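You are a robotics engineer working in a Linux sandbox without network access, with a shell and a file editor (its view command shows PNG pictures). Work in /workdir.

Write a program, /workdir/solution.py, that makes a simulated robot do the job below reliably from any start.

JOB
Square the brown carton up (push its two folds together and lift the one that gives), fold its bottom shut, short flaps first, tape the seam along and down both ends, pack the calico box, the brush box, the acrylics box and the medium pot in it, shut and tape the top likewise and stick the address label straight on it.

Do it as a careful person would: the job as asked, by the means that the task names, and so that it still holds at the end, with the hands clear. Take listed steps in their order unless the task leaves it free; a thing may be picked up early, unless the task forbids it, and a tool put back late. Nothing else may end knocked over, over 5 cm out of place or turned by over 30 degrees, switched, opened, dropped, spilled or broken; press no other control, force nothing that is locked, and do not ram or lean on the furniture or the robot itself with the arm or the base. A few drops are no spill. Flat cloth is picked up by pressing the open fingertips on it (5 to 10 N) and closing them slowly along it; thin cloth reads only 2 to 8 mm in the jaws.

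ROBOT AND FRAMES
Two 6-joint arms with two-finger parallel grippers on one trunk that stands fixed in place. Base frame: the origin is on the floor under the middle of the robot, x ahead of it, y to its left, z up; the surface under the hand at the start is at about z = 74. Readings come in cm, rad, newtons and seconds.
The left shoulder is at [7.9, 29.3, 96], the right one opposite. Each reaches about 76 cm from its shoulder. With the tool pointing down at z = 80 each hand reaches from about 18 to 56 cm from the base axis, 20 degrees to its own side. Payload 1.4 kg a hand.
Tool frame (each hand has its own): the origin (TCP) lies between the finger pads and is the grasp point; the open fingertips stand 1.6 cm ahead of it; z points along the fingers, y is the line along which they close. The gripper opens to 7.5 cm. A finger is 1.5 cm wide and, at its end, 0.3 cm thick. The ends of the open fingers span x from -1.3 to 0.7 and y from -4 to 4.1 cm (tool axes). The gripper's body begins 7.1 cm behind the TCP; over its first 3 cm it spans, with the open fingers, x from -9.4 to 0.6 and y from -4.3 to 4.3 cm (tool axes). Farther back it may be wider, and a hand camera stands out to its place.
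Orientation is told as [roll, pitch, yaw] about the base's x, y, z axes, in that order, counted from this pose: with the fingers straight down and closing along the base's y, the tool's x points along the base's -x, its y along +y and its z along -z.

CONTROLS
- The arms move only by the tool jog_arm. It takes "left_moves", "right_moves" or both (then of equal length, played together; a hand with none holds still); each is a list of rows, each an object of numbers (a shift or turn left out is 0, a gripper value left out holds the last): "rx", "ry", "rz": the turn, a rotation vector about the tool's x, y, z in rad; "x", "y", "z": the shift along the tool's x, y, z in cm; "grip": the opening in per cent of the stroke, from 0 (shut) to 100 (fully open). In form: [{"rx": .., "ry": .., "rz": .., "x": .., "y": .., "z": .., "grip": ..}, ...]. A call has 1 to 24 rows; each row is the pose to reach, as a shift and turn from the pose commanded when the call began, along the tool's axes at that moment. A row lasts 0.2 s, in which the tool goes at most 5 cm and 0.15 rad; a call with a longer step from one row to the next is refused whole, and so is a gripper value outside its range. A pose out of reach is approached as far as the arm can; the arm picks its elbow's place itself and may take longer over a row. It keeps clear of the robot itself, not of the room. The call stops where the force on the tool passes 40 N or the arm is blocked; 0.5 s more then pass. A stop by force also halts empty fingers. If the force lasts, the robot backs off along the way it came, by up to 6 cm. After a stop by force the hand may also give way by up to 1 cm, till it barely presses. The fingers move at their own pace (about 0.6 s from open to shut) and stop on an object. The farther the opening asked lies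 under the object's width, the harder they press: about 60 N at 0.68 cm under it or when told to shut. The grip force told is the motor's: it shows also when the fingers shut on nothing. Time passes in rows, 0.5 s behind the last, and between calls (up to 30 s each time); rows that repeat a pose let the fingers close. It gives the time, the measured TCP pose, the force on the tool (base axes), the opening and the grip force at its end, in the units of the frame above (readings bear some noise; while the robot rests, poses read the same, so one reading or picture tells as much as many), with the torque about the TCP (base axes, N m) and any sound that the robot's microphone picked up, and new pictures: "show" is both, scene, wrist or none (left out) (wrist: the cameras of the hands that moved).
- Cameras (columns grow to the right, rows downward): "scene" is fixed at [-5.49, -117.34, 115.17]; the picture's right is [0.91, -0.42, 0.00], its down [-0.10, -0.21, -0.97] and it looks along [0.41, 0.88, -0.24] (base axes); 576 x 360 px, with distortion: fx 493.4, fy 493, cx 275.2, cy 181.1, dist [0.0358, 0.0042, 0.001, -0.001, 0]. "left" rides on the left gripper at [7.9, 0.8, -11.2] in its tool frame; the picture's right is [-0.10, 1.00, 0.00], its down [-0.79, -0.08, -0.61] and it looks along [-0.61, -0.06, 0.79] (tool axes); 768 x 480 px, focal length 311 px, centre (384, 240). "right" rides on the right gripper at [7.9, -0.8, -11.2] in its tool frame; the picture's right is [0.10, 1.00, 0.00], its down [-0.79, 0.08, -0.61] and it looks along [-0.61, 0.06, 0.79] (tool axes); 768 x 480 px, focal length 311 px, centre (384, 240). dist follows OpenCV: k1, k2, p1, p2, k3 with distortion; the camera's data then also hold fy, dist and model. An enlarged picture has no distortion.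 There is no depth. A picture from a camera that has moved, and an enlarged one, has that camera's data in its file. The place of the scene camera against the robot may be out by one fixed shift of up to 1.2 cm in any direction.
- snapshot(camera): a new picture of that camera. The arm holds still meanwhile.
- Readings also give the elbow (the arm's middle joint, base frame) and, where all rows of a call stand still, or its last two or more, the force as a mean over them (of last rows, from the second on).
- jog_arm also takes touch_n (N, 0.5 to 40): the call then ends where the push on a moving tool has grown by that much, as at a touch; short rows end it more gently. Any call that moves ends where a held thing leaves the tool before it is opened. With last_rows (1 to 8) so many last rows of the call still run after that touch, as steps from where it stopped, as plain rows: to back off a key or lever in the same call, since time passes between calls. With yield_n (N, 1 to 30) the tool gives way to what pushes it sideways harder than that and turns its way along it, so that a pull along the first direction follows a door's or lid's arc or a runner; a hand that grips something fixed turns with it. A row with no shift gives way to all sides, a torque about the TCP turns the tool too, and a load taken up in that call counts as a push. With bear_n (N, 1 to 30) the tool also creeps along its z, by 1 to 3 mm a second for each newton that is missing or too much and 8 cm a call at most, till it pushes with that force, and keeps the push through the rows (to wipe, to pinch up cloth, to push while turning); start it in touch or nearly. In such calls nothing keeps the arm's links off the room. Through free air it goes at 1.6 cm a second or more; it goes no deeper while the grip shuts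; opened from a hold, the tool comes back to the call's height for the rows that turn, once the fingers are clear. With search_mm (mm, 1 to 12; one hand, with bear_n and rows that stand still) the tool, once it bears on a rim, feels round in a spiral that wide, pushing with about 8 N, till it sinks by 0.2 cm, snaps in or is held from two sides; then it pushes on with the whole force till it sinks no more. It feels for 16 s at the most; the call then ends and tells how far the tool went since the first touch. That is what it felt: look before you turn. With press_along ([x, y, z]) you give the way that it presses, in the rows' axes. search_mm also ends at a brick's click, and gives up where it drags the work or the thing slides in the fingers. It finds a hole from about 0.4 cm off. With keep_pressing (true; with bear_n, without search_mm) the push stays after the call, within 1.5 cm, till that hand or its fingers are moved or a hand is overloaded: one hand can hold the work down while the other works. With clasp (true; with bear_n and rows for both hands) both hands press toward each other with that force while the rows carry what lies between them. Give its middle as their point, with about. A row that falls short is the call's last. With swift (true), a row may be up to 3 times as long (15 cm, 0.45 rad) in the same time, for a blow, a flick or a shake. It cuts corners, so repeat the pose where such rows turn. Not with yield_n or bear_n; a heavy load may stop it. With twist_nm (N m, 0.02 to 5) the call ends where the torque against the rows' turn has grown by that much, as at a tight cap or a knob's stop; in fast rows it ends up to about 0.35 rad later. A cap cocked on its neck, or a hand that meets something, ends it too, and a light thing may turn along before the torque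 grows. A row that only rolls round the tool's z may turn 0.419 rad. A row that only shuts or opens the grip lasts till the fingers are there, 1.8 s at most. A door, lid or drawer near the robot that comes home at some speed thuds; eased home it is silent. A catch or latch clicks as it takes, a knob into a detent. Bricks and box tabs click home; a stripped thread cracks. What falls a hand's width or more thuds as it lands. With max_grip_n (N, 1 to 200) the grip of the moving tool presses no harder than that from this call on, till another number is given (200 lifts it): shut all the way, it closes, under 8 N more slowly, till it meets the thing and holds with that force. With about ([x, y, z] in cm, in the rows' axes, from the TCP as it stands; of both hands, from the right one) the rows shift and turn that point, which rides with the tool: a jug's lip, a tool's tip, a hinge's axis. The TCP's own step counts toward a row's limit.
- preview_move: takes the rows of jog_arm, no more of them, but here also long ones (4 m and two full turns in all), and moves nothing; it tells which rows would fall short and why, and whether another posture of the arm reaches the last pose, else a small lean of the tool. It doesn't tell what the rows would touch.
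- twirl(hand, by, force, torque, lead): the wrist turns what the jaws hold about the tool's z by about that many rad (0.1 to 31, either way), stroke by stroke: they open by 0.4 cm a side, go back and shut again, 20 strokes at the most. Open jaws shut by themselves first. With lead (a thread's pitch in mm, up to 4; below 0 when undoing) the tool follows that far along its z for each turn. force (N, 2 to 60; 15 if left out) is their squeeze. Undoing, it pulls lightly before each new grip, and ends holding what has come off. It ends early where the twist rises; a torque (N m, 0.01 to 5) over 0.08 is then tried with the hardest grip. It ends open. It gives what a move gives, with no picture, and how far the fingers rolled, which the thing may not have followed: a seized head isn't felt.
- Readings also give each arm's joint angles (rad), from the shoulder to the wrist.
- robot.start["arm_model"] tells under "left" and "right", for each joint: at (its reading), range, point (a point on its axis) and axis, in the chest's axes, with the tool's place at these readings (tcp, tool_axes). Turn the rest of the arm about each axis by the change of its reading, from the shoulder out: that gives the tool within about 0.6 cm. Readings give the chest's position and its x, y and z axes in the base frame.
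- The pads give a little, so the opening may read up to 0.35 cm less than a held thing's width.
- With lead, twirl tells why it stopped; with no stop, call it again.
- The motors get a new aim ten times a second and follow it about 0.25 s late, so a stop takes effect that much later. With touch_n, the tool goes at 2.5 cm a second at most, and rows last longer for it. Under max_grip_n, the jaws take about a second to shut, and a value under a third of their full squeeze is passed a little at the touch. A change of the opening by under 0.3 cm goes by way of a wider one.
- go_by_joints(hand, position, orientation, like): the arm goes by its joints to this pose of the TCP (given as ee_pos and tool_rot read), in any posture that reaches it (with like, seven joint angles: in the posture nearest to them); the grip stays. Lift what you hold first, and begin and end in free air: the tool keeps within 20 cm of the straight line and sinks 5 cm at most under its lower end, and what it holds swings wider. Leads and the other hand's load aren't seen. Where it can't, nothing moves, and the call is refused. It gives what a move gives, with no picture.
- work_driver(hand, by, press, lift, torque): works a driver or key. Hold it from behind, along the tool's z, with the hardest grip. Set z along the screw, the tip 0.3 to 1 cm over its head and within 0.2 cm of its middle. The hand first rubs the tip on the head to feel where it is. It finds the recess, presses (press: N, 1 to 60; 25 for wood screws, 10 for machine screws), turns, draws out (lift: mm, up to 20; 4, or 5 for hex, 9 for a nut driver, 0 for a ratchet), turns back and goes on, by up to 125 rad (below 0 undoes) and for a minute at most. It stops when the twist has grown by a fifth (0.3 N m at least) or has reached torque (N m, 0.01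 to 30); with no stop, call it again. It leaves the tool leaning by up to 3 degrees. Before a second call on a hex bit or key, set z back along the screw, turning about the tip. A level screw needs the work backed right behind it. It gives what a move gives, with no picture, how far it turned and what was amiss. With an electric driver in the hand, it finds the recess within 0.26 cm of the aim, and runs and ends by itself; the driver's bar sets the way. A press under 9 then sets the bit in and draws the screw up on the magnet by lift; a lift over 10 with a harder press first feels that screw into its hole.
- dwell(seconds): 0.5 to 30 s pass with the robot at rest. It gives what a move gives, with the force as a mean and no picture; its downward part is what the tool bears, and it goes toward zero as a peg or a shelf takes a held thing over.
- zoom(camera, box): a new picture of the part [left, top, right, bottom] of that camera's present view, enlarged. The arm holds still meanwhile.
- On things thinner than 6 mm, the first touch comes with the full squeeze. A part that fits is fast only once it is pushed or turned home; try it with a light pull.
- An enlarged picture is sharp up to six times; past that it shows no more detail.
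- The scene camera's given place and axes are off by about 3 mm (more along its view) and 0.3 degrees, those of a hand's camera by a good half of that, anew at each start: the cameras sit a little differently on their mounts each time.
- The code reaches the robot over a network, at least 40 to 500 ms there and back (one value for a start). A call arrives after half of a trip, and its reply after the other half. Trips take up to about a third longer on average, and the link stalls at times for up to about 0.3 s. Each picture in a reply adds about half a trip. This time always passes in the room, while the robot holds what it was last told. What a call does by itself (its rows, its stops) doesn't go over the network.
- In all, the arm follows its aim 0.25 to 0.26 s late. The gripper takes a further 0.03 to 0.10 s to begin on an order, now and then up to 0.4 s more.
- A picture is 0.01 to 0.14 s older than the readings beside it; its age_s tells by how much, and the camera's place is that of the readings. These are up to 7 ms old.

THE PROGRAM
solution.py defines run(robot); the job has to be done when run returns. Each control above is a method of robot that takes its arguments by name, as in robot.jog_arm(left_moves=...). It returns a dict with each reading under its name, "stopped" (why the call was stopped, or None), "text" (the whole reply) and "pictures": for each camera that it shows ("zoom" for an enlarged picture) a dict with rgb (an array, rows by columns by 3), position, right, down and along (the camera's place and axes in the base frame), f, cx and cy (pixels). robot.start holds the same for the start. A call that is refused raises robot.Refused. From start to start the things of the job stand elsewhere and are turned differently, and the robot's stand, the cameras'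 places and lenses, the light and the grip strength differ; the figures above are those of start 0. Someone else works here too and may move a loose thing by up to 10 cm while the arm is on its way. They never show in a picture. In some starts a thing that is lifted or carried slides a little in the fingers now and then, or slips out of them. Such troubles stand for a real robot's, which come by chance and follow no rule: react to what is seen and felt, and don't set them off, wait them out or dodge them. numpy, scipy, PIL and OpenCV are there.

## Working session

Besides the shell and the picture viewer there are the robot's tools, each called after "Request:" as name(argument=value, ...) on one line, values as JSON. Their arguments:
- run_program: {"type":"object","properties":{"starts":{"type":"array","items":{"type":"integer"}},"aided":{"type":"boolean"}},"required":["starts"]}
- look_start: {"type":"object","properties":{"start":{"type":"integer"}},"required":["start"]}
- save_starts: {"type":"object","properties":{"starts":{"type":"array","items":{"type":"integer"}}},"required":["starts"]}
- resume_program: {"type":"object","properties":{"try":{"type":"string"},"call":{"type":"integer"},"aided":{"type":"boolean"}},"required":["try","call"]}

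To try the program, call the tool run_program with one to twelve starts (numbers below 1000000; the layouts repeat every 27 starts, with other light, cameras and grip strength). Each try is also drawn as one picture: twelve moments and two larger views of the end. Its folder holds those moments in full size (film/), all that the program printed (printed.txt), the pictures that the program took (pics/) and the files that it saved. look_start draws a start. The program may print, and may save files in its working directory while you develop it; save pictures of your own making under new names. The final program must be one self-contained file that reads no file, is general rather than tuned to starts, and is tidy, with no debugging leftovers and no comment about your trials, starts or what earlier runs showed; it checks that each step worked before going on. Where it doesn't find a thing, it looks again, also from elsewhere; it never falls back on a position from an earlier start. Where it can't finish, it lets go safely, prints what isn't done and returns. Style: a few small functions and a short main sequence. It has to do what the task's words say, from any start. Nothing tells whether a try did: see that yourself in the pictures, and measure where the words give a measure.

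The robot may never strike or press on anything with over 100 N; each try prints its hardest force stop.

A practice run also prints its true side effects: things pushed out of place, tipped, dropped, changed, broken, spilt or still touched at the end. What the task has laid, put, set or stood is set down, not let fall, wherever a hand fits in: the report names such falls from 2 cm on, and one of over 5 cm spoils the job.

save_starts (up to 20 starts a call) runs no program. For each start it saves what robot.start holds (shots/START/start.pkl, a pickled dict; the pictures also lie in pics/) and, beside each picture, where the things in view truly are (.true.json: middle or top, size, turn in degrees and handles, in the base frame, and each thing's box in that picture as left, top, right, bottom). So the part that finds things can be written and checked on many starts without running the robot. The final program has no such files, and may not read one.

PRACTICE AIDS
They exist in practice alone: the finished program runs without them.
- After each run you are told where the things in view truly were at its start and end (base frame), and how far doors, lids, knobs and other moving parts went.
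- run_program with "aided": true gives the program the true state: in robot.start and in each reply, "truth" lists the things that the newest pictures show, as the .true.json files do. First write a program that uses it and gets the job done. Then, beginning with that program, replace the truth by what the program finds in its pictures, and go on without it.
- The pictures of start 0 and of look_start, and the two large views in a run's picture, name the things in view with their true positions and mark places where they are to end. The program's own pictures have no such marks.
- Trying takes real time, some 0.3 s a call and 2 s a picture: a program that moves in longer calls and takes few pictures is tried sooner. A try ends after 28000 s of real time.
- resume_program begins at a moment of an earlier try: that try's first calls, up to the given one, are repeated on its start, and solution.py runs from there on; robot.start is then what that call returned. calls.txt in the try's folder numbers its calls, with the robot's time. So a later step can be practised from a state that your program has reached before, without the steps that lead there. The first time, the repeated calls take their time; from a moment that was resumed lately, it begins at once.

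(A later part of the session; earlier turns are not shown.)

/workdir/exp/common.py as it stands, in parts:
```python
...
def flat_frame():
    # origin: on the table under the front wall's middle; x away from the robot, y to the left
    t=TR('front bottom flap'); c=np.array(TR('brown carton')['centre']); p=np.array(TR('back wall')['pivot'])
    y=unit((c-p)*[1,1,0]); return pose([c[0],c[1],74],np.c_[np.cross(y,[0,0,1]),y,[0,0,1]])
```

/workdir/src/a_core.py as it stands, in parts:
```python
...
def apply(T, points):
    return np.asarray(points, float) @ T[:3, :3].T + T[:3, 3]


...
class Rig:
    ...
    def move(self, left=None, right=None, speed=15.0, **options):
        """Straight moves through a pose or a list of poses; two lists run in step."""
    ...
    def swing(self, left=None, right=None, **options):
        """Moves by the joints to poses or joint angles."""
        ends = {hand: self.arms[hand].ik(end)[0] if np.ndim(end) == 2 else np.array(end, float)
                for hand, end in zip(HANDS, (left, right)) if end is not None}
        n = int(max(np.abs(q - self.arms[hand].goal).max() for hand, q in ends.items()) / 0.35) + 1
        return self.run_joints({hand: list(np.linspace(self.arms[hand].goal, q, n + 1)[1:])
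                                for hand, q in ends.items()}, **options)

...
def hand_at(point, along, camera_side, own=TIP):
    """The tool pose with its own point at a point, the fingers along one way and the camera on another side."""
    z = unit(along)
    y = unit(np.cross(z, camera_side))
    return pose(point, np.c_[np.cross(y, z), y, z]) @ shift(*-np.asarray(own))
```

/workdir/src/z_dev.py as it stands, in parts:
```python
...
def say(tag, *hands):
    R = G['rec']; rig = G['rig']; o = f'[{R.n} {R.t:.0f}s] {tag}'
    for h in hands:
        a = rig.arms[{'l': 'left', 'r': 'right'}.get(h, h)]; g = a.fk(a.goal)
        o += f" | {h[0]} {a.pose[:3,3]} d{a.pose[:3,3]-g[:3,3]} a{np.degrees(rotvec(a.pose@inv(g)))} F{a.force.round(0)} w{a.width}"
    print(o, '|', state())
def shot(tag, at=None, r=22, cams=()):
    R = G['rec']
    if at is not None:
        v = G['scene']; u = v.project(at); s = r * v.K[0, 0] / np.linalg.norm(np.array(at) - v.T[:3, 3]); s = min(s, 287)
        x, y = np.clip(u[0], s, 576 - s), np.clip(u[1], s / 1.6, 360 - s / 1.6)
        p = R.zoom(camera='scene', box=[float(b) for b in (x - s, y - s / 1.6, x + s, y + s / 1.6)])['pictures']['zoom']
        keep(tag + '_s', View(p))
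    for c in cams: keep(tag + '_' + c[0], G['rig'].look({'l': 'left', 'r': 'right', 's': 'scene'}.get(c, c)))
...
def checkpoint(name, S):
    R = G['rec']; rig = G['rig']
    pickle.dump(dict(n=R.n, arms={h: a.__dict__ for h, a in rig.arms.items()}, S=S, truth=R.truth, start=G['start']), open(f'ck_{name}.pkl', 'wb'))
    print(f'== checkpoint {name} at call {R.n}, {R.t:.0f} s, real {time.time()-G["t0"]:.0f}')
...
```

```bash
cd /workdir && cat src/a_core.py src/z_dev.py src/c_survey.py
```

```text
import itertools

import cv2
import numpy as np
from scipy import sparse
from scipy.optimize import least_squares
from scipy.sparse.csgraph import connected_components
from scipy.spatial.transform import Rotation

HANDS = ('left', 'right')
TABLE = 74.0

# ---------------------------------------------------------------- geometry


def turn(axis, degrees):
    """The pose that turns about x, y or z."""
    i, j = {'x': (1, 2), 'y': (2, 0), 'z': (0, 1)}[axis]
    c, s = np.cos(np.radians(degrees)), np.sin(np.radians(degrees))
    T = np.eye(4)
    T[i, i], T[i, j], T[j, i], T[j, j] = c, -s, s, c
    return T


def shift(x=0.0, y=0.0, z=0.0):
    T = np.eye(4)
    T[:3, 3] = x, y, z
    return T


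def pose(position, R):
    T = shift(*position)
    T[:3, :3] = R
    return T


def inv(T):
    return pose(-T[:3, :3].T @ T[:3, 3], T[:3, :3].T)


def apply(T, points):
    return np.asarray(points, float) @ T[:3, :3].T + T[:3, 3]


def unit(v):
    return np.asarray(v, float) / np.linalg.norm(v, axis=-1, keepdims=True)


def rotvec(R):
    return Rotation.from_matrix(R[:3, :3]).as_rotvec()


def matrix(vector):
    return cv2.Rodrigues(np.asarray(vector, float))[0]


def blend(A, B, s):
    return pose(A[:3, 3] * (1 - s) + B[:3, 3] * s, matrix(s * rotvec(B @ inv(A))) @ A[:3, :3])


def gap(A, B):
    """Distance (cm) and angle (degrees) between two poses."""
    cosine = (np.trace(A[:3, :3].T @ B[:3, :3]) - 1) / 2
    return np.linalg.norm(A[:3, 3] - B[:3, 3]), np.degrees(np.arccos(np.clip(cosine, -1, 1)))


def wrap(degrees, period=360.0):
    return (degrees + period / 2) % period - period / 2


def heading(v):
    return np.degrees(np.arctan2(v[1], v[0]))


# ---------------------------------------------------------------- the arms

LIMITS = np.array([[-2.583, 3.019], [-1.536, 2.059], [0.30, 3.054],
                   [-1.536, 1.536], [0.035, 3.107], [-2.059, 2.059]])
FRICTION = np.radians([0.4, 1.25, 1.15, 1.05, 0.9, 0.75])   # how far each joint trails its aim
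PLAY = np.radians([0.36, 0.1, 0.06, 0.38, 0.36, 0.87])      # how far each link trails its motor
DOWN = turn('y', 180)


class Unfinished(Exception):
    """A step of the job could not be done."""


class Arm:
    """One arm's kinematics and what is known of its state."""

    def __init__(self, hand, start):
        self.hand, self.side = hand, 1 if hand == 'right' else -1
        self.base = np.array([6.0, -30.0 * self.side, 96.0])
        self.offset, self.lead, self.bias = np.zeros((3, 6))
        self.drift = np.zeros(3)
        self.read(start)
        self.aim = self.motors.copy()
        self.goal = self.motors.copy()
        view = start['pictures'][hand]
        axes = Rotation.from_matrix(np.array([view['right'], view['down'], view['along']]).T)
        self.camera = inv(self.fk(self.motors)) @ pose(view['position'], axes.as_matrix())

    def read(self, reply):
        self.motors = np.delete(reply[self.hand + '_joint angles'], 2)
        self.width = reply[self.hand + '_gripper_width']
        self.force = np.array(reply[self.hand + '_wrist_force'])

    @property
    def joints(self):
        """The true joint angles: the motors', their zero errors and the gears' play."""
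        return self.motors + self.offset + PLAY * np.tanh((self.motors - self.aim) / 0.01)

    @property
    def pose(self):
        return self.fk(self.joints)

    def chain(self, q):
        """The tool's pose, and a point on and the direction of each joint's axis."""
        d, s = np.degrees(q), self.side
        links = [shift(*self.base + self.drift) @ turn('z', s * d[0]), shift(2) @ turn('y', d[1]),
                 shift(z=26.4) @ turn('y', d[2]), shift(-6, 0, 24.5) @ turn('y', d[3]),
                 shift(z=7.4) @ turn('x', s * (d[4] - 90)), turn('z', s * d[5])]
        frames = np.array(list(itertools.accumulate(links, np.matmul)))
        axes = frames[range(6), :3, [2, 1, 1, 1, 0, 2]] * np.array([s, 1, 1, 1, s, s])[:, None]
        return frames[5] @ shift(4.4, 0, 16.63), frames[:, :3, 3], axes

    def fk(self, q):
        return self.chain(q)[0]

    def ik(self, T):
        """Joint angles for a pose, and the room (rad) left to the nearest limit."""
        wrist = apply(T, [-4.4, 0, -16.63]) - self.base - self.drift
        yaw = np.arctan2(wrist[1], wrist[0])
        R = (turn('z', -np.degrees(yaw)) @ T)[:3, :3]
        pitch = np.arctan2(R[0, 2], R[2, 2]) % (2 * np.pi)
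        bend = -np.arcsin(np.clip(R[1, 2], -1, 1))
        roll = np.arctan2(R[1, 0], R[1, 1])
        r = np.hypot(*wrist[:2]) - 2 - 7.4 * np.sin(pitch)
        z = wrist[2] - 7.4 * np.cos(pitch)
        upper, fore, crook = 26.4, np.hypot(24.5, 6), np.arctan2(6, 24.5)
        cosine = (r * r + z * z - upper ** 2 - fore ** 2) / (2 * upper * fore)
        elbow = np.arccos(np.clip(cosine, -1, 1))
        lift = np.arctan2(r, z) - np.arctan2(fore * np.sin(elbow), upper + fore * np.cos(elbow))
        q = np.array([self.side * yaw, lift, elbow + crook, pitch - lift - elbow - crook,
                      np.pi / 2 + self.side * bend, self.side * roll])
        motors = q - self.offset
        room = min(np.min(motors - LIMITS[:, 0]), np.min(LIMITS[:, 1] - motors))
        return q, room - 3 * max(cosine - 1, 0)

    def aim_for(self, q):
        """The motors' aim that takes the joints on to q against their friction."""
        most = FRICTION + PLAY
        self.lead = np.clip(self.lead + 4 * (q - self.goal), -most, most)
        self.goal = q
        return np.clip(q - self.offset + self.lead + self.bias, LIMITS[:, 0] + 0.01, LIMITS[:, 1] - 0.01)


class Rig:
    """Moves the hands along paths of true poses and takes pictures."""

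    def __init__(self, robot):
        self.robot = robot
        self.arms = {hand: Arm(hand, robot.start) for hand in HANDS}
        self.left, self.right = self.arms['left'], self.arms['right']
        self.reply = robot.start

    def play(self, aims, grips=None, **options):
        """Send rows of motor aims; tells why the robot stopped, or None."""
        grips = grips or {}
        aims = self.subdivide(aims)
        for first in range(0, max(map(len, aims.values())), 24):
            moves = {}
            for hand, rows in aims.items():
                arm = self.arms[hand]
                steps = [inv(arm.fk(arm.aim)) @ arm.fk(q) for q in rows[first:first + 24]]
                grip = {'grip': float(np.clip(grips[hand] / 0.075, 0, 100))} if hand in grips else {}
                moves[hand + '_moves'] = [
                    dict(zip(('x', 'y', 'z', 'rx', 'ry', 'rz'), map(float, np.r_[D[:3, 3], rotvec(D)])), **grip)
                    for D in steps]
            self.reply = self.robot.jog_arm(**moves, **options)
            for arm in self.arms.values():
                arm.read(self.reply)
            for hand, rows in aims.items():
                arm = self.arms[hand]
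                arm.aim = rows[first:first + 24][-1]
                if self.reply['stopped']:
                    arm.aim, arm.lead, arm.bias = arm.motors.copy(), np.zeros(6), np.zeros(6)
                    arm.goal = arm.joints
            if self.reply['stopped']:
                return self.reply['stopped']
        return None

    def subdivide(self, aims):
        """Split rows that are longer than the controller allows."""
        rows = {hand: [self.arms[hand].aim] for hand in aims}
        for step in zip(*aims.values()):
            step = dict(zip(aims, step))
            last = {hand: rows[hand][-1] for hand in aims}
            gaps = [gap(self.arms[h].fk(last[h]), self.arms[h].fk(step[h])) for h in aims]
            n = int(np.max(np.array(gaps) / [4.6, 7.9])) + 1
            for hand in aims:
                rows[hand] += list(np.linspace(last[hand], step[hand], n + 1)[1:])
        return {hand: r[1:] for hand, r in rows.items()}

    def run_joints(self, paths, grips=None, hold=1, **options):
        aims = {hand: [self.arms[hand].aim_for(q) for q in path] for hand, path in paths.items()}
        return self.play({hand: a + a[-1:] * hold for hand, a in aims.items()}, grips, **options)

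    def move(self, left=None, right=None, speed=15.0, **options):
        """Straight moves through a pose or a list of poses; two lists run in step."""
        ways = {hand: [self.arms[hand].fk(self.arms[hand].goal)] + (way if isinstance(way, list) else [way])
                for hand, way in zip(HANDS, (left, right)) if way is not None}
        paths = {hand: [] for hand in ways}
        for k in range(1, max(map(len, ways.values()))):
            gaps = np.array([gap(way[k - 1], way[k]) for way in ways.values()])
            n = int(np.max(gaps / [0.2 * speed, min(7.0, 0.8 * speed)])) + 1
            for hand, way in ways.items():
                for i in range(n):
                    q, room = self.arms[hand].ik(blend(way[k - 1], way[k], (i + 1) / n))
                    if room < -0.12:
                        raise Unfinished(f'the {hand} hand cannot reach {way[k][:3, 3].round()}')
                    paths[hand].append(q)
        return self.run_joints(paths, **options)

    def swing(self, left=None, right=None, **options):
        """Moves by the joints to poses or joint angles."""
        ends = {hand: self.arms[hand].ik(end)[0] if np.ndim(end) == 2 else np.array(end, float)
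                for hand, end in zip(HANDS, (left, right)) if end is not None}
        n = int(max(np.abs(q - self.arms[hand].goal).max() for hand, q in ends.items()) / 0.35) + 1
        return self.run_joints({hand: list(np.linspace(self.arms[hand].goal, q, n + 1)[1:])
                                for hand, q in ends.items()}, **options)

    def settle(self, *hands, within=0.2, tries=3):
        """Correct what friction and load leave between the hands and their goals."""
        for _ in range(tries):
            aims = {}
            for hand in hands:
                arm = self.arms[hand]
                distance, angle = gap(arm.pose, arm.fk(arm.goal))
                if distance > within or angle > 6 * within:
                    miss = arm.goal - arm.joints
                    miss[np.abs(miss) < 0.002] = 0
                    arm.lead = np.where(miss == 0, arm.lead, np.sign(miss) * (FRICTION + PLAY))
                    arm.bias = arm.bias + 0.8 * miss
                    aims[hand] = [arm.aim_for(arm.goal)] * 2
            if not aims:
                return
            self.play(aims)

    def grip(self, force=200, **widths):
        return self.play({hand: [self.arms[hand].aim] * 2 for hand in widths}, widths, max_grip_n=force)

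    def look(self, camera):
        picture = self.robot.snapshot(camera=camera)['pictures'][camera]
        return View(picture, self.arms.get(camera))


TIP = np.array([-0.3, 0.0, 1.6])


def hand_at(point, along, camera_side, own=TIP):
    """The tool pose with its own point at a point, the fingers along one way and the camera on another side."""
    z = unit(along)
    y = unit(np.cross(z, camera_side))
    return pose(point, np.c_[np.cross(y, z), y, z]) @ shift(*-np.asarray(own))


# ================================================================ DEV HARNESS
import pickle, os, traceback, time
np.set_printoptions(precision=1, suppress=True, linewidth=220)
_out = None
def print(*a):
    global _out
    if _out is None: _out = open('out.txt', 'a')
    _out.write(' '.join(str(x) for x in a) + '\n'); _out.flush()
class Rec:
    def __init__(s, robot, n=0):
        s.__dict__.update(r=robot, n=n, start=robot.start, Refused=robot.Refused, truth={}, t=robot.start.get('time', 0), log=[], fresh=set())
        s.note(robot.start)
    def note(s, r):
        s.fresh = set()
        for t in r.get('truth', []):
            k = t['name'].replace('brown carton ', ''); s.truth[k] = t; s.fresh.add(k)
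        s.t = r.get('time', s.t)
    def __getattr__(s, k):
        if k.startswith('__'): raise AttributeError(k)
        def call(**kw):
            s.n += 1
            r = getattr(s.r, k)(**kw); s.note(r)
            s.log.append((s.n, k, {a: b for a, b in r.items() if a not in ('pictures', 'text')}))
            extra = [l for l in r.get('text', '').split('\n') if not l.startswith(('time', 'left_', 'right_', 'chest', 'left joints', 'right joints', 'stops so')) and 'it has an f' not in l and l]
            if extra and k != 'snapshot': print(f'   [{s.n}] !!', ' / '.join(extra)[:300])
            return r
        return call
G = {}
def state():
    R = G['rec']; T = R.truth; o = ''
    f = lambda k: (f"{T[k]['now']:.0f}" + ('' if k in R.fresh else '?')) if k in T else '-'
    if 'brown carton' in T:
        c = T['brown carton']; o += f"C{c['centre']} y{c['yaw']:.0f} t{c['tilt']}{'' if 'brown carton' in R.fresh else '?'} "
    if T:
        o += 'W ' + ' '.join(f(k + ' wall') for k in ('left', 'back', 'right'))
        for e in ('bottom', 'top'): o += f' {e[0].upper()} ' + ' '.join(k[0] + f(f'{k} {e} flap') for k in ('left', 'right', 'front', 'back'))
    return o
def say(tag, *hands):
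    R = G['rec']; rig = G['rig']; o = f'[{R.n} {R.t:.0f}s] {tag}'
    for h in hands:
        a = rig.arms[{'l': 'left', 'r': 'right'}.get(h, h)]; g = a.fk(a.goal)
        o += f" | {h[0]} {a.pose[:3,3]} d{a.pose[:3,3]-g[:3,3]} a{np.degrees(rotvec(a.pose@inv(g)))} F{a.force.round(0)} w{a.width}"
    print(o, '|', state())
def shot(tag, at=None, r=22, cams=()):
    R = G['rec']
    if at is not None:
        v = G['scene']; u = v.project(at); s = r * v.K[0, 0] / np.linalg.norm(np.array(at) - v.T[:3, 3]); s = min(s, 287)
        x, y = np.clip(u[0], s, 576 - s), np.clip(u[1], s / 1.6, 360 - s / 1.6)
        p = R.zoom(camera='scene', box=[float(b) for b in (x - s, y - s / 1.6, x + s, y + s / 1.6)])['pictures']['zoom']
        keep(tag + '_s', View(p))
    for c in cams: keep(tag + '_' + c[0], G['rig'].look({'l': 'left', 'r': 'right', 's': 'scene'}.get(c, c)))
def keep(tag, view):
    R = G['rec']; os.makedirs('v', exist_ok=True)
    cv2.imwrite(f'v/{R.n:03d}_{tag}.jpg', view.rgb[:, :, ::-1], [1, 95])
    d = dict(view.__dict__); d['arm'] = None; d['hand'] = view.arm.hand if view.arm else None; d['truth'] = {k: R.truth[k] for k in R.fresh}
    d['poses'] = {h: a.pose for h, a in G['rig'].arms.items()}; d['joints'] = {h: a.joints for h, a in G['rig'].arms.items()}; d['widths'] = {h: a.width for h, a in G['rig'].arms.items()}
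    d['rgb'] = cv2.imencode('.png', view.rgb)[1]; d['free'] = cv2.imencode('.png', view.free)[1]
    d = {k: v for k, v in d.items() if not k.startswith('_')}
    pickle.dump(d, open(f'v/{R.n:03d}_{tag}.pkl', 'wb'))
def checkpoint(name, S):
    R = G['rec']; rig = G['rig']
    pickle.dump(dict(n=R.n, arms={h: a.__dict__ for h, a in rig.arms.items()}, S=S, truth=R.truth, start=G['start']), open(f'ck_{name}.pkl', 'wb'))
    print(f'== checkpoint {name} at call {R.n}, {R.t:.0f} s, real {time.time()-G["t0"]:.0f}')
def run(robot):
    G['t0'] = time.time(); cv2.setNumThreads(1)
    ck = pickle.load(open(RESUME, 'rb')) if RESUME else None
    G['rec'] = R = Rec(robot, ck['n'] if ck else 0)
    G['start'] = R.start = ck['start'] if ck else robot.start
    G['rig'] = rig = Rig(R); G['scene'] = View(R.start['pictures']['scene']); S = {}
    if ck:
        for h, d in ck['arms'].items(): rig.arms[h].__dict__.update(d)
        R.truth = {**ck['truth'], **R.truth}; S = ck['S']
    try:
        experiment(rig, S)
    except Exception:
        print(traceback.format_exc())
    print(f'end {R.n} calls {R.t:.0f} s real {time.time()-G["t0"]:.0f} cpu {time.process_time():.0f}')
    pickle.dump(R.log, open('log.pkl', 'wb'))


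SURVEY = {'left': [[-0.29, 0.03, 2.27, 0.92, 0.78, 0.45], [-0.25, -0.14, 2.22, 1.11, 0.69, -0.81],
                   [0.73, -0.83, 2.23, 1.19, 1.88, -1.39], [1.14, -0.61, 2.65, 0.7, 2.29, -0.9],
                   [0.45, 0.3, 1.18, 1.44, 1.7, -0.3]],
          'right': [[0.4, 0.45, 1.16, 1.39, 1.44, 0.19], [0.94, -0.56, 2.48, 0.68, 2.34, 0.11],
                    [-0.09, -1.0, 2.5, 1.01, 1.18, -1.67], [-0.35, -0.1, 2.27, 1.23, 0.59, -1.22],
                    [-0.27, 0.26, 1.86, 1.34, 1.0, -0.25]]}


def survey(rig):
    """Look at the table from several postures and calibrate the arms on these pictures."""
    views = [View(rig.robot.start['pictures'][hand], rig.arms[hand]) for hand in HANDS]
    for left, right in zip(*SURVEY.values()):
        rig.swing(left, right, hold=4)
        views += [rig.look(hand) for hand in HANDS]
    calibrate(views)
    return views
```

Request:
resume_program(try="008_start22", call=15, aided=true)

```text
start 22: the program ran to its end; ended at 60 s after 21 calls; force stops 0; side effects: kit calico is still touched; picture: runs/009_start22/film.png
truly, at the start (base frame, cm): brown carton middle [47.9, -12.0, 74.2], turned -74.0 degrees; calico box middle [40.2, 4.0, 75.8], turned 16.0 degrees; brown carton inside top [43.8, -13.2, 81.8], turned -74.0 degrees; brush box middle [38.2, 10.7, 75.0], turned 16.0 degrees; acrylics box middle [27.9, 18.3, 75.7], turned -150.0 degrees; medium pot middle [46.8, 27.6, 75.9], turned 43.0 degrees; address label middle [56.1, 14.8, 81.5], turned -74.0 degrees; brown carton left bottom flap middle [39.0, -10.9, 74.8], turned to 0.0 degrees (shut 90.0, open 0.0); brown carton front bottom flap middle [39.6, -14.4, 74.2], turned to 0.0 degrees (shut 90.0, open 0.0); brown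 carton left wall middle [46.9, -8.7, 74.8], turned to 2.0 degrees (shut 90.0, open 0.0); brown carton back bottom flap middle [43.7, -28.8, 75.1], turned to 0.0 degrees (shut 90.0, open 0.0); label feeder middle [59.8, 15.8, 77.7], turned -74.0 degrees; brown carton left top flap middle [54.8, -6.4, 74.8], turned to 0.0 degrees (shut 90.0, open 0.0); brown carton right bottom flap middle [45.1, -32.1, 74.4], turned to -0.0 degrees (shut 90.0, open 0.0); brown carton back wall middle [52.0, -26.4, 75.1], turned to 178.0 degrees (shut 90.0, open 0.0); brown carton front top flap middle [56.2, -9.7, 74.2], turned to 0.0 degrees (shut 90.0, open 0.0)
truly, at the end (base frame, cm): brown carton middle [47.4, -10.3, 74.2], turned -76.0 degrees; calico box middle [42.9, 2.9, 76.2], turned 19.0 degrees; brown carton inside top [43.3, -11.4, 81.8], turned -76.0 degrees; brush box middle [38.2, 10.7, 75.0], turned 16.0 degrees; acrylics box middle [27.9, 18.3, 75.7], turned -150.0 degrees; medium pot middle [46.8, 27.6, 75.9], turned 43.0 degrees; address label middle [56.1, 14.8, 81.5], turned -74.0 degrees; brown carton left wall middle [46.5, -6.9, 74.8], turned to 2.0 degrees (shut 90.0, open 0.0); brown carton right wall middle [52.0, -28.3, 74.4], turned to 2.0 degrees (shut 90.0, open 0.0); brown carton left top flap middle [54.5, -4.9, 74.8], turned to 0.0 degrees (shut 90.0, open 0.0); brown carton back wall middle [51.2, -24.8, 75.1], turned to 178.0 degrees (shut 90.0, open 0.0); brown carton left bottom flap middle [38.6, -9.0, 74.8], turned to 0.0 degrees (shut 90.0, open 0.0); brown carton right bottom flap middle [44.0, -30.3, 74.4], turned to -0.0 degrees (shut 90.0, open 0.0); brown carton right top flap middle [60.0, -26.2, 74.4], turned to -0.0 degrees (shut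 90.0, open 0.0); brown carton front top flap middle [55.8, -8.2, 74.2], turned to 0.0 degrees (shut 90.0, open 0.0); brown carton back bottom flap middle [42.8, -27.0, 75.1], turned to 0.0 degrees (shut 90.0, open 0.0)
truly, parts that move: brown carton left bottom flap turns from 90 (shut) to 0 (open) degrees: 0 at the start, 0 to 0 on the way, 0 at the end; brown carton front bottom flap turns from 90 (shut) to 0 (open) degrees: 0 at the start, 0 to 0 on the way, 0 at the end; brown carton left wall turns from 90 (shut) to 0 (open) degrees: 2 at the start, 2 to 2 on the way, 2 at the end; brown carton back bottom flap turns from 90 (shut) to 0 (open) degrees: 0 at the start, 0 to 0 on the way, 0 at the end; brown carton left top flap turns from 90 (shut) to 0 (open) degrees: 0 at the start, 0 to 0 on the way, 0 at the end; brown carton right bottom flap turns from 90 (shut) to 0 (open) degrees: -0 at the start, -0 to -0 on the way, -0 at the end; brown carton back wall turns from 90 (shut) to 0 (open) degrees: 178 at the start, 178 to 178 on the way, 178 at the end; brown carton front top flap turns from 90 (shut) to 0 (open) degrees: 0 at the start, 0 to 0 on the way, 0 at the end
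```

```bash
cd /workdir && ./show 4 480; cat src/b_calib.py
```

```text
03:39:59
## runs/009_start22
[16 25s] above | l [42.8  0.9 82.3] d[-0.6  0.  -0.7] a[0.1 1.4 0. ] F[0. 1. 1.] w0.0 | r [ 55.1 -41.   83.1] d[ 0.1 -0.3  0. ] a[-0.7 -0.3 -0.3] F[-3.  3. -1.] w0.0 | C[47.9, -12.0, 74.2] y-74 t0 W 2 178 2 B l0 r-0 f0 b0? T l0 r-0 f0? b0?
[17 27s] low | l [43.5 -0.5 77.5] d[ 0.1 -1.3  1.5] a[-3.7 -0.7 -1.2] F[-2.  1.  5.] w0.0 | r [ 54.8 -40.9  75.8] d[-0.2 -0.1 -0.2] a[-0.1 -0.2 -0.1] F[ 1. -0.  1.] w0.0 | C[47.9, -12.0, 74.2] y-74 t0 W 2 178 2 B l0 r-0 f0 b0? T l0 r-0 f0? b0?
[20 30s] settled | l [43.7  0.  77.3] d[ 0.3 -0.8  1.3] a[-2.5 -2.2 -1.4] F[-2. -2. 12.] w0.0 | r [ 55.  -40.5  76. ] d[ 0.   0.2 -0.1] a[-0.3  0.1  0.4] F[-0. -0. -1.] w0.0 | C[47.9, -12.0, 74.2] y-74 t0 W 2 178 2 B l0 r-0 f0 b0? T l0 r-0 f0? b0?
[21 31s] down | l [45.2 -0.5 77.4] d[ 1.6 -0.8  2.3] a[-2.5 -3.2  0.6] F[-5.  2. 14.] w0.0 | r [ 54.7 -40.4  75.5] d[ 0.  -0.6  0.4] a[-0.9  0.2 -0.4] F[ 1. -4.  2.] w0.0 | C[47.9, -12.0, 74.2] y-74 t0 W 2 178 2 B l0 r-0 f0? b0? T l0 r-0 f0 b0?
[23 34s] push | l [45.3 -0.6 77.4] d[ 1.8 -0.8  2.3] a[-2.4 -3.4  0.9] F[-4.  2. 13.] w0.0 | r [ 54.3 -37.9  75.5] d[ 0.4 -1.1  0.2] a[-2.2 -0.8 -0.9] F[ 3. -3.  0.] w0.0 | C[47.8, -11.9, 74.2] y-74 t0 W 2 178 2 B l0 r-0 f0? b0 T l0 r-0 f0? b0?
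[25 36s] 25 | l [45.4 -0.5 77.4] d[ 1.8 -0.8  2.3] a[-2.3 -3.5  1.1] F[-4.  2. 13.] w0.0 | r [ 53.  -34.8  80. ] d[-0.3 -0.  -0.3] a[-0.6  1.2  0.1] F[ 3. -1. -0.] w0.0 | C[47.4, -10.3, 74.2] y-76 t0 W 2 178 2 B l0 r-0 f0? b0 T l0 r-0 f0 b0?
== checkpoint 25 at call 26, 36 s, real 12
[27 39s] 60 | l [45.5 -0.6 77.4] d[ 2.  -0.8  2.4] a[-2.4 -3.8  1.2] F[-4.  2. 13.] w0.0 | r [ 51.4 -29.5  85.4] d[-0.4  0.1 -0.2] a[-0.1  1.2  0.2] F[ 2. -1. -1.] w0.0 | C[47.4, -10.3, 74.2] y-76 t0 W 2 178 2 B l0 r-0 f0 b0 T l0 r-0? f0 b0?
[28 39s]  | C[47.4, -10.3, 74.2] y-76 t0 W 2 178 2 B l0 r-0 f0 b0 T l0 r-0? f0 b0?
[29 42s] back | l [45.5 -0.7 77.5] d[ 2.  -0.9  2.4] a[-2.4 -4.1  1.2] F[-3.  1. 12.] w0.0 | r [ 53.4 -34.3  80.2] d[ 0.4 -0.2  0.2] a[-0.5 -0.8  0.1] F[-2.  0. -0.] w0.0 | C[47.4, -10.3, 74.2] y-76 t0 W 2 178 2 B l0 r-0 f0 b0? T l0 r-0 f0 b0?
[30 46s] 90 | l [45.6 -0.6 77.4] d[ 2.  -0.9  2.3] a[-2.2 -4.1  1.4] F[-3.  2. 12.] w0.0 | r [ 50.1 -23.9  87.3] d[-0.  -0.  -0.1] a[-0.4  0.2  0.2] F[ 2. -0. -1.] w0.0 | C[47.4, -10.3, 74.2] y-76 t0 W 2 178 2 B l0 r-0 f0 b0 T l0 r-0? f0 b0?
[31 46s]  | C[47.4, -10.3, 74.2] y-76 t0 W 2 178 2 B l0 r-0 f0 b0 T l0 r-0? f0 b0?
[32 50s] back | l [45.7 -0.6 77.4] d[ 2.2 -0.9  2.4] a[-2.2 -4.4  1.5] F[-1.  1. 11.] w0.0 | r [ 53.4 -34.2  80.3] d[ 0.4 -0.2  0.3] a[-0.5 -1.1  0. ] F[-2.  2.  0.] w0.0 | C[47.4, -10.3, 74.2] y-76 t0 W 2 178 2 B l0 r-0 f0? b0 T l0 r-0 f0 b0?
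[33 54s] 110 | l [45.8 -0.6 77.4] d[ 2.3 -0.9  2.4] a[-2.1 -4.5  1.8] F[-1.  1. 11.] w0.0 | r [ 48.9 -19.8  86.7] d[-0.1  0.2 -0.1] a[-0.5 -0.2  0.1] F[ 3. -1.  0.] w0.0 | C[47.4, -10.3, 74.2] y-76 t0 W 2 178 2 B l0 r-0? f0 b0 T l0 r-0? f0 b0
[34 54s]  | C[47.4, -10.3, 74.2] y-76 t0 W 2 178 2 B l0 r-0? f0 b0 T l0 r-0? f0 b0
[35 60s] back | l [45.9 -0.6 77.4] d[ 2.4 -0.9  2.4] a[-2.  -4.7  1.9] F[-1.  2. 11.] w0.0 | r [ 53.4 -34.2  80.3] d[ 0.3 -0.2  0.2] a[-0.5 -0.7 -0. ] F[-3.  1.  1.] w0.0 | C[47.4, -10.3, 74.2] y-76 t0 W 2 178 2 B l0 r-0 f0? b0 T l0 r-0 f0 b0?
[36 60s]  | C[47.4, -10.3, 74.2] y-76 t0 W 2 178 2 B l0 r-0 f0? b0 T l0 r-0 f0 b0?
end 36 calls 60 s real 30 cpu 1


# ---------------------------------------------------------------- pictures and calibration

class View:
    """A picture with the place of its camera."""

    def __init__(self, picture, arm=None):
        self.rgb, self.arm = picture['rgb'], arm
        self.K = np.array([[picture['f'], 0, picture['cx'] - 0.5],
                           [0, picture.get('fy', picture['f']), picture['cy'] - 0.5], [0, 0, 1]])
        self.free = np.full(self.rgb.shape[:2], 255, np.uint8)
        if arm is None:
            self.T = pose(picture['position'], np.array([picture['right'], picture['down'], picture['along']]).T)
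            if 'dist' in picture:
                self.rgb = cv2.undistort(self.rgb, self.K, np.array(picture['dist'], float))
        else:
            self.motors = arm.joints - arm.offset
            self.T = arm.pose @ arm.camera
            self.mask_gripper(arm)

    def mask_gripper(self, arm):
        half = arm.width / 2
        finger = np.array([[x, half + y, z] for xs, ys, z in (((-1.5, 0.9), (-0.3, 0.7), 2.0),
                                                            ((-9.4, 1.0), (-0.3, 2.2), -6.5))
                           for x in xs for y in ys])
        body = [[x, y, z] for x in (-9.4, 1.0) for y in (-max(half + 2.2, 4.4), max(half + 2.2, 4.4))
                for z in (-6.6, -12)]
        for part in (finger, finger * [1, -1, 1], body):
            hull = cv2.convexHull(self.project(apply(arm.pose, part)).astype(np.int32))
            cv2.fillConvexPoly(self.free, hull, 0)

    def project(self, points):
        p = apply(inv(self.T), points) @ self.K.T
        return p[..., :2] / np.maximum(p[..., 2:], 0.5)

    def rays(self, pixels):
        pixels = np.asarray(pixels, float)
        ones = np.ones(pixels.shape[:-1] + (1,))
        return np.concatenate([pixels, ones], -1) @ np.linalg.inv(self.K).T @ self.T[:3, :3].T

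    def on_level(self, pixels, z):
        rays = self.rays(pixels)
        return self.T[:3, 3] + rays * (z - self.T[2, 3]) / np.minimum(rays[..., 2:], -1e-3)

    def flatten(self, frame, size, scale):
        """The picture as it lies in a frame's xy plane (columns x, rows y), and where it is valid."""
        H = self.K @ (inv(self.T) @ frame)[:3, [0, 1, 3]] / [scale, scale, 1]
        shape = int(size[0] * scale), int(size[1] * scale)
        flat = cv2.warpPerspective(self.rgb, H, shape, flags=cv2.WARP_INVERSE_MAP | cv2.INTER_LINEAR)
        valid = cv2.warpPerspective(self.free, H, shape, flags=cv2.WARP_INVERSE_MAP | cv2.INTER_NEAREST)
        rows, columns = np.ogrid[:shape[1], :shape[0]]
        valid[H[2, 0] * columns + H[2, 1] * rows + H[2, 2] < 1] = 0
        return flat, valid


def landmarks(view):
    """SIFT features of a picture, found in its view from above."""
    frame, scale = shift(10, -70, TABLE + 1.5), 8.0
    flat, valid = view.flatten(frame, (80, 115), scale)
    keys, codes = cv2.SIFT_create(1200, contrastThreshold=0.015).detectAndCompute(
        flat[:, :, 1], cv2.erode(valid, np.ones((9, 9))))
    keep = [i for i, key in enumerate(keys) if key.size < 13]
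    places = apply(frame, np.reshape([(*keys[i].pt, 0) for i in keep], (-1, 3)) / scale)
    return dict(places=places, pixels=view.project(places), codes=codes[keep] if keep else np.zeros((0, 128)),
                angles=np.array([keys[i].angle for i in keep]))


def match(a, b, K):
    """Index pairs of the features that two pictures share."""
    none = np.zeros((0, 2), int)
    if min(len(a['codes']), len(b['codes'])) < 15:
        return none
    d = (a['codes'] ** 2).sum(1)[:, None] + (b['codes'] ** 2).sum(1) - 2 * a['codes'] @ b['codes'].T
    d[np.abs(wrap(a['angles'][:, None] - b['angles'])) > 30] = 1e9
    for axis in (0, 1):
        d[np.abs(a['places'][:, axis, None] - b['places'][:, axis]) > 14] = 1e9
    i, j = np.arange(len(d)), d.argmin(1)
    good = (d[i, j] < 0.6 * np.partition(d, 1, axis=1)[:, 1]) & (d[i, j] < 260 ** 2) & (d.argmin(0)[j] == i)
    i, j = i[good], j[good]
    if len(i) < 12:
        return none
    fits = cv2.findEssentialMat(a['pixels'][i], b['pixels'][j], K, cv2.RANSAC, 0.999, 1.0)[1]
    return none if fits is None or np.count_nonzero(fits) < 10 else np.c_[i, j][fits.ravel() > 0]


def tracks(views):
    """Features seen in three pictures or more: rough places, and (picture, feature, pixel) sightings."""
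    marks = [landmarks(view) for view in views]
    first = np.cumsum([0] + [len(m['pixels']) for m in marks])
    links = np.concatenate([match(marks[a], marks[b], views[a].K) + first[[a, b]]
                            for a, b in itertools.combinations(range(len(views)), 2)])
    graph = sparse.coo_matrix((np.ones(len(links)), links.T), shape=(first[-1],) * 2)
    label = connected_components(graph, directed=False)[1]
    owner = np.repeat(np.arange(len(views)), np.diff(first))
    pixels, places = (np.concatenate([m[key] for m in marks]) for key in ('pixels', 'places'))
    groups = [np.flatnonzero(label == k) for k in np.flatnonzero(np.bincount(label) >= 3)]
    groups = [g for g in groups if len(set(owner[g])) == len(g)]
    if len(groups) < 30:
        raise Unfinished('the cameras show too little to calibrate the arms')
    seen = np.concatenate(groups)
    feature = np.repeat(np.arange(len(groups)), [len(g) for g in groups])
    return np.array([places[g].mean(0) for g in groups]), owner[seen], feature, pixels[seen]


def error_prior(views):
    """Inverse covariance of each picture's six joint errors and three shifts.

    One arm's pictures share their zero errors, and these leave the fingertips within millimetres."""
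    zero = np.diag(np.r_[np.radians([0.6, 0.5, 0.6, 2.3, 2.3, 2.5]), 0.17, 0.17, 0.2] ** 2)
    scatter = np.diag(np.r_[np.radians([0.17, 0.17, 0.17, 0.3, 0.3, 0.45]), 0.05, 0.05, 0.05] ** 2)
    covariance = np.kron(np.eye(len(views)), scatter)
    for arm in {view.arm for view in views}:
        T, points, axes = arm.chain(np.array([0.1, 0.5, 1.58, 1.08, 1.65, 0.4]))
        tie = np.eye(9)
        tie[6:, :6] = -np.cross(axes, T[:3, 3] - points).T
        own = [float(view.arm is arm) for view in views]
        covariance += np.kron(np.outer(own, own), tie @ zero @ tie.T)
    return np.linalg.inv(covariance)


def calibrate(views):
    """Bundle adjustment for the arms' zero errors; it also corrects the pictures' places."""
    X, picture, feature, pixels = tracks(views)
    K, prior, errors = views[0].K, error_prior(views), np.zeros((len(views), 9))
    for step in range(30):
        chains = [v.arm.chain(v.motors + e[:6]) for v, e in zip(views, errors)]
        for view, chain, error in zip(views, chains, errors):
            view.T = shift(*error[6:]) @ chain[0] @ view.arm.camera
        T = np.array([v.T for v in views])[picture]
        points, axes = (np.array([c[k] for c in chains])[picture] for k in (1, 2))
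        p = np.einsum('nji,nj->ni', T[:, :3, :3], X[feature] - T[:, :3, 3])
        miss = p[:, :2] / p[:, 2:] * K[0, 0] + K[:2, 2] - pixels
        weight = 1.5 / np.sqrt(1 + (miss ** 2).sum(1) / max(0.7, 40 * 0.75 ** step) ** 2)
        lens = np.concatenate([np.broadcast_to(np.eye(2), (len(p), 2, 2)), -p[:, :2, None] / p[:, 2:, None]], 2)
        JX = lens * (K[0, 0] * weight / p[:, 2])[:, None, None] @ T[:, :3, :3].transpose(0, 2, 1)
        Jq = np.concatenate([-JX @ np.cross(axes, X[feature][:, None] - points).transpose(0, 2, 1), -JX], 2)
        change, moved = schur_step(Jq, JX, miss * weight[:, None], picture, feature, prior, errors)
        errors, X = errors + change, X + np.clip(moved, -4, 4)
    for arm in {view.arm for view in views}:
        mean = np.mean([e for v, e in zip(views, errors) if v.arm is arm], axis=0)
        arm.offset, arm.drift, arm.goal = mean[:6], mean[6:], arm.goal + mean[:6]


def schur_step(Jq, JX, miss, picture, feature, prior, errors):
    """One Gauss-Newton step for the pictures' errors and the features' places."""
    (n, k), m = errors.shape, feature.max() + 1
    U, V, W = np.zeros((n, k, n, k)), np.tile(np.eye(3) * 1e-3, (m, 1, 1)), np.zeros((m, n, k, 3))
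    gq, gX = np.zeros((n, k)), np.zeros((m, 3))
    np.add.at(U, (picture, slice(None), picture), Jq.transpose(0, 2, 1) @ Jq)
    np.add.at(V, feature, JX.transpose(0, 2, 1) @ JX)
    np.add.at(W, (feature, picture), Jq.transpose(0, 2, 1) @ JX)
    np.add.at(gq, picture, np.einsum('nij,ni->nj', Jq, miss))
    np.add.at(gX, feature, np.einsum('nij,ni->nj', JX, miss))
    W, V = W.reshape(m, k * n, 3), np.linalg.inv(V)
    WV = W @ V
    S = U.reshape(k * n, k * n) + prior - np.tensordot(WV, W, ([0, 2], [0, 2]))
    change = -np.linalg.solve(S, gq.ravel() + prior @ errors.ravel() - np.einsum('mij,mj->i', WV, gX))
    return change.reshape(n, k), -np.einsum('mij,mj->mi', V, gX + change @ W)
```

View /workdir/tmp/a.png

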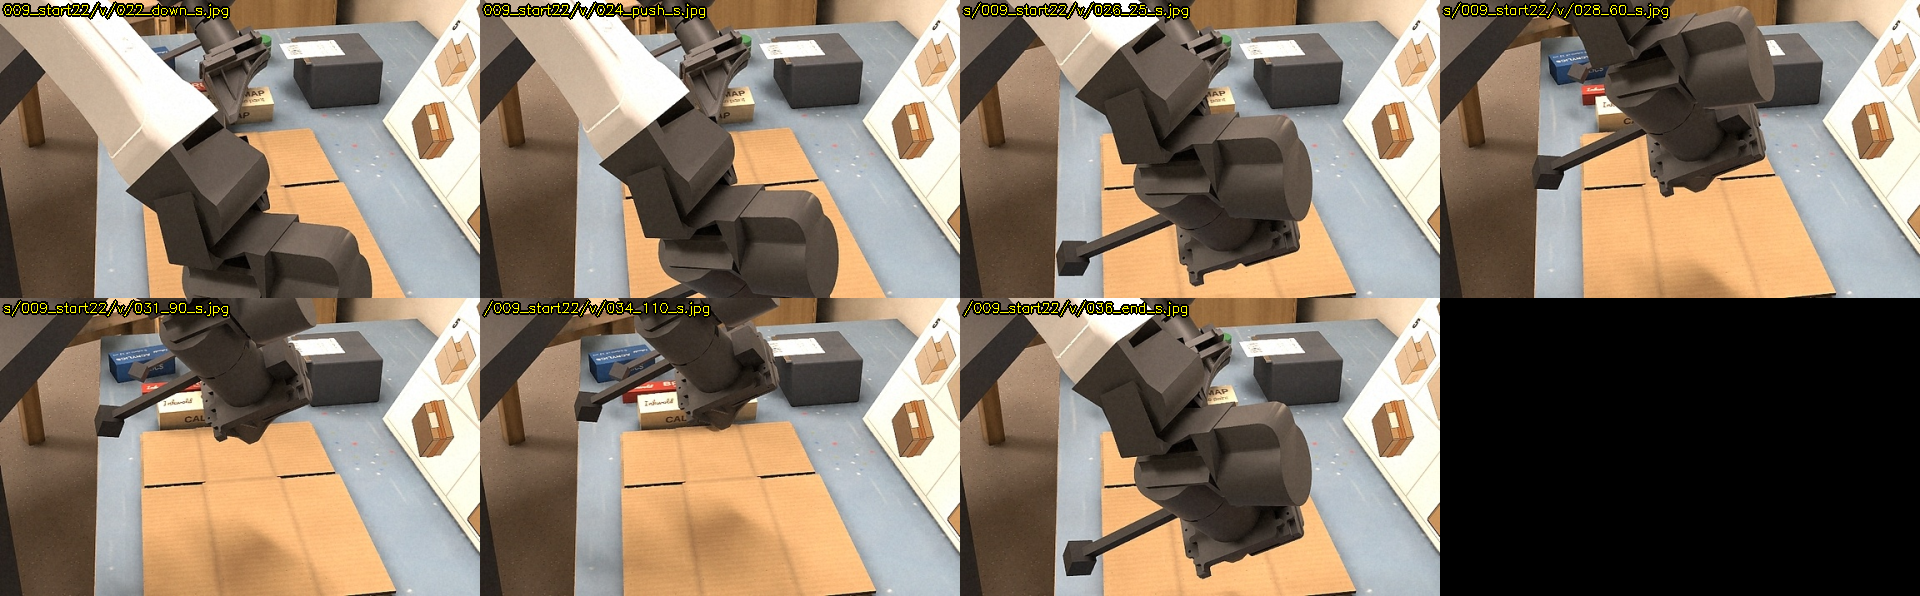

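```bash
cd /workdir && cat > exp/e6.py <<'E'
def experiment(rig,S):
    F=flat_frame(); S['F']=F; at=apply(F,[0,-5,8])
    L=lambda y,z,t=0.35: F@hand_at([0,y,z],[0.2,-t,-1],[-1,0,0])
    R=lambda y,z: F@hand_at([0,y,z],[0.55,0.4,-0.75],[-1,0,0])
    rig.swing(L(12.3,8),R(-29,8),grips=dict(left=0,right=0),hold=3); say('above','l','r')
    rig.move(L(12.3,1),R(-29,1),speed=8); say('low','l','r')
    rig.move(L(12.3,-0.4),R(-28,-0.3),speed=5); say('down','l','r')
    rig.move(right=R(-23.5,-0.1),speed=3); say('push','l','r'); shot('push',cams='lr')
    def arc(a,r):
        a=np.radians(a); return R(-10-r*np.cos(a)-0.5*np.sin(a),0.35+r*np.sin(a)-0.5*np.cos(a))
    rig.move(right=[arc(a,r) for a,r in((8,13.3),(15,13.),(25,12.8))],speed=4); say('25','l','r'); shot('25',cams='lr')
    checkpoint('25',S)
    cur=25
    for top in(60,90,110):
        rig.move(left=L(12.3,-0.2,{60:0.35,90:0.7,110:0.8}[top]))
        rig.move(right=[arc(a,12) for a in range(cur,top+1,5)],speed=8); say(f'{top}','l','r'); shot(f'{top}',at,28); say('')
        rig.move(right=[arc(a,12) for a in range(top,20,-5)],speed=8,hold=4); say(f'back','l','r')
    shot('end',at,28); say('')
E
./mk exp/e6.py runs/008_start22/ck_cal.pkl
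```

```text
03:40:22
end 37 calls 0 s real 0 cpu 1
```

Request:
resume_program(try="008_start22", call=15, aided=true)

```text
start 22: the program ran to its end; ended at 64 s after 23 calls; force stops 0; side effects: kit carton left is still touched; kit carton right is still touched; picture: runs/010_start22/film.png
truly, at the start (base frame, cm): brown carton middle [47.9, -12.0, 74.2], turned -74.0 degrees; calico box middle [40.2, 4.0, 75.8], turned 16.0 degrees; brown carton inside top [43.8, -13.2, 81.8], turned -74.0 degrees; brush box middle [38.2, 10.7, 75.0], turned 16.0 degrees; acrylics box middle [27.9, 18.3, 75.7], turned -150.0 degrees; medium pot middle [46.8, 27.6, 75.9], turned 43.0 degrees; address label middle [56.1, 14.8, 81.5], turned -74.0 degrees; brown carton left bottom flap middle [39.0, -10.9, 74.8], turned to 0.0 degrees (shut 90.0, open 0.0); brown carton front bottom flap middle [39.6, -14.4, 74.2], turned to 0.0 degrees (shut 90.0, open 0.0); brown carton left wall middle [46.9, -8.7, 74.8], turned to 2.0 degrees (shut 90.0, open 0.0); brown carton back bottom flap middle [43.7, -28.8, 75.1], turned to 0.0 degrees (shut 90.0, open 0.0); label feeder middle [59.8, 15.8, 77.7], turned -74.0 degrees; brown carton left top flap middle [54.8, -6.4, 74.8], turned to 0.0 degrees (shut 90.0, open 0.0); brown carton right bottom flap middle [45.1, -32.1, 74.4], turned to -0.0 degrees (shut 90.0, open 0.0); brown carton back wall middle [52.0, -26.4, 75.1], turned to 178.0 degrees (shut 90.0, open 0.0); brown carton front top flap middle [56.2, -9.7, 74.2], turned to 0.0 degrees (shut 90.0, open 0.0)
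truly, at the end (base frame, cm): brown carton middle [47.4, -8.3, 75.4], turned -76.0 degrees; calico box middle [39.8, 7.8, 75.8], turned 17.0 degrees; brown carton inside top [43.1, -8.5, 83.0], turned -76.0 degrees; brush box middle [38.1, 11.0, 75.0], turned 17.0 degrees; medium pot middle [46.8, 27.6, 75.9], turned 43.0 degrees; address label middle [56.1, 14.8, 81.5], turned -74.0 degrees; brown carton right wall middle [51.9, -26.1, 77.8], turned to 2.1 degrees (shut 90.0, open 0.0); brown carton left wall middle [46.5, -4.8, 75.7], turned to 2.1 degrees (shut 90.0, open 0.0); brown carton right bottom flap middle [43.9, -28.1, 77.8], turned to -0.0 degrees (shut 90.0, open 0.0); brown carton left bottom flap middle [38.5, -6.8, 75.7], turned to 0.0 degrees (shut 90.0, open 0.0); brown carton back wall middle [51.0, -22.6, 78.0], turned to 177.9 degrees (shut 90.0, open 0.0); brown carton right top flap middle [59.9, -24.0, 77.8], turned to -0.0 degrees (shut 90.0, open 0.0); brown carton left top flap middle [54.5, -2.8, 75.7], turned to 0.0 degrees (shut 90.0, open 0.0); brown carton back bottom flap middle [42.7, -24.7, 78.0], turned to 0.0 degrees (shut 90.0, open 0.0); brown carton front bottom flap middle [39.0, -10.4, 75.4], turned to -0.0 degrees (shut 90.0, open 0.0); brown carton back top flap middle [59.4, -20.5, 78.0], turned to 0.0 degrees (shut 90.0, open 0.0)
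truly, parts that move: brown carton left bottom flap turns from 90 (shut) to 0 (open) degrees: 0 at the start, 0 to 0 on the way, 0 at the end; brown carton front bottom flap turns from 90 (shut) to 0 (open) degrees: 0 at the start, 0 to 0 on the way, -0 at the end; brown carton left wall turns from 90 (shut) to 0 (open) degrees: 2 at the start, 2 to 2.1 on the way, 2.1 at the end; brown carton back bottom flap turns from 90 (shut) to 0 (open) degrees: 0 at the start, 0 to 0 on the way, 0 at the end; brown carton left top flap turns from 90 (shut) to 0 (open) degrees: 0 at the start, 0 to 0 on the way, 0 at the end; brown carton right bottom flap turns from 90 (shut) to 0 (open) degrees: -0 at the start, -0 to -0 on the way, -0 at the end; brown carton back wall turns from 90 (shut) to 0 (open) degrees: 178 at the start, 177.9 to 178 on the way, 177.9 at the end; brown carton front top flap turns from 90 (shut) to 0 (open) degrees: 0 at the start, 0 to 0 on the way, 0 at the end
```

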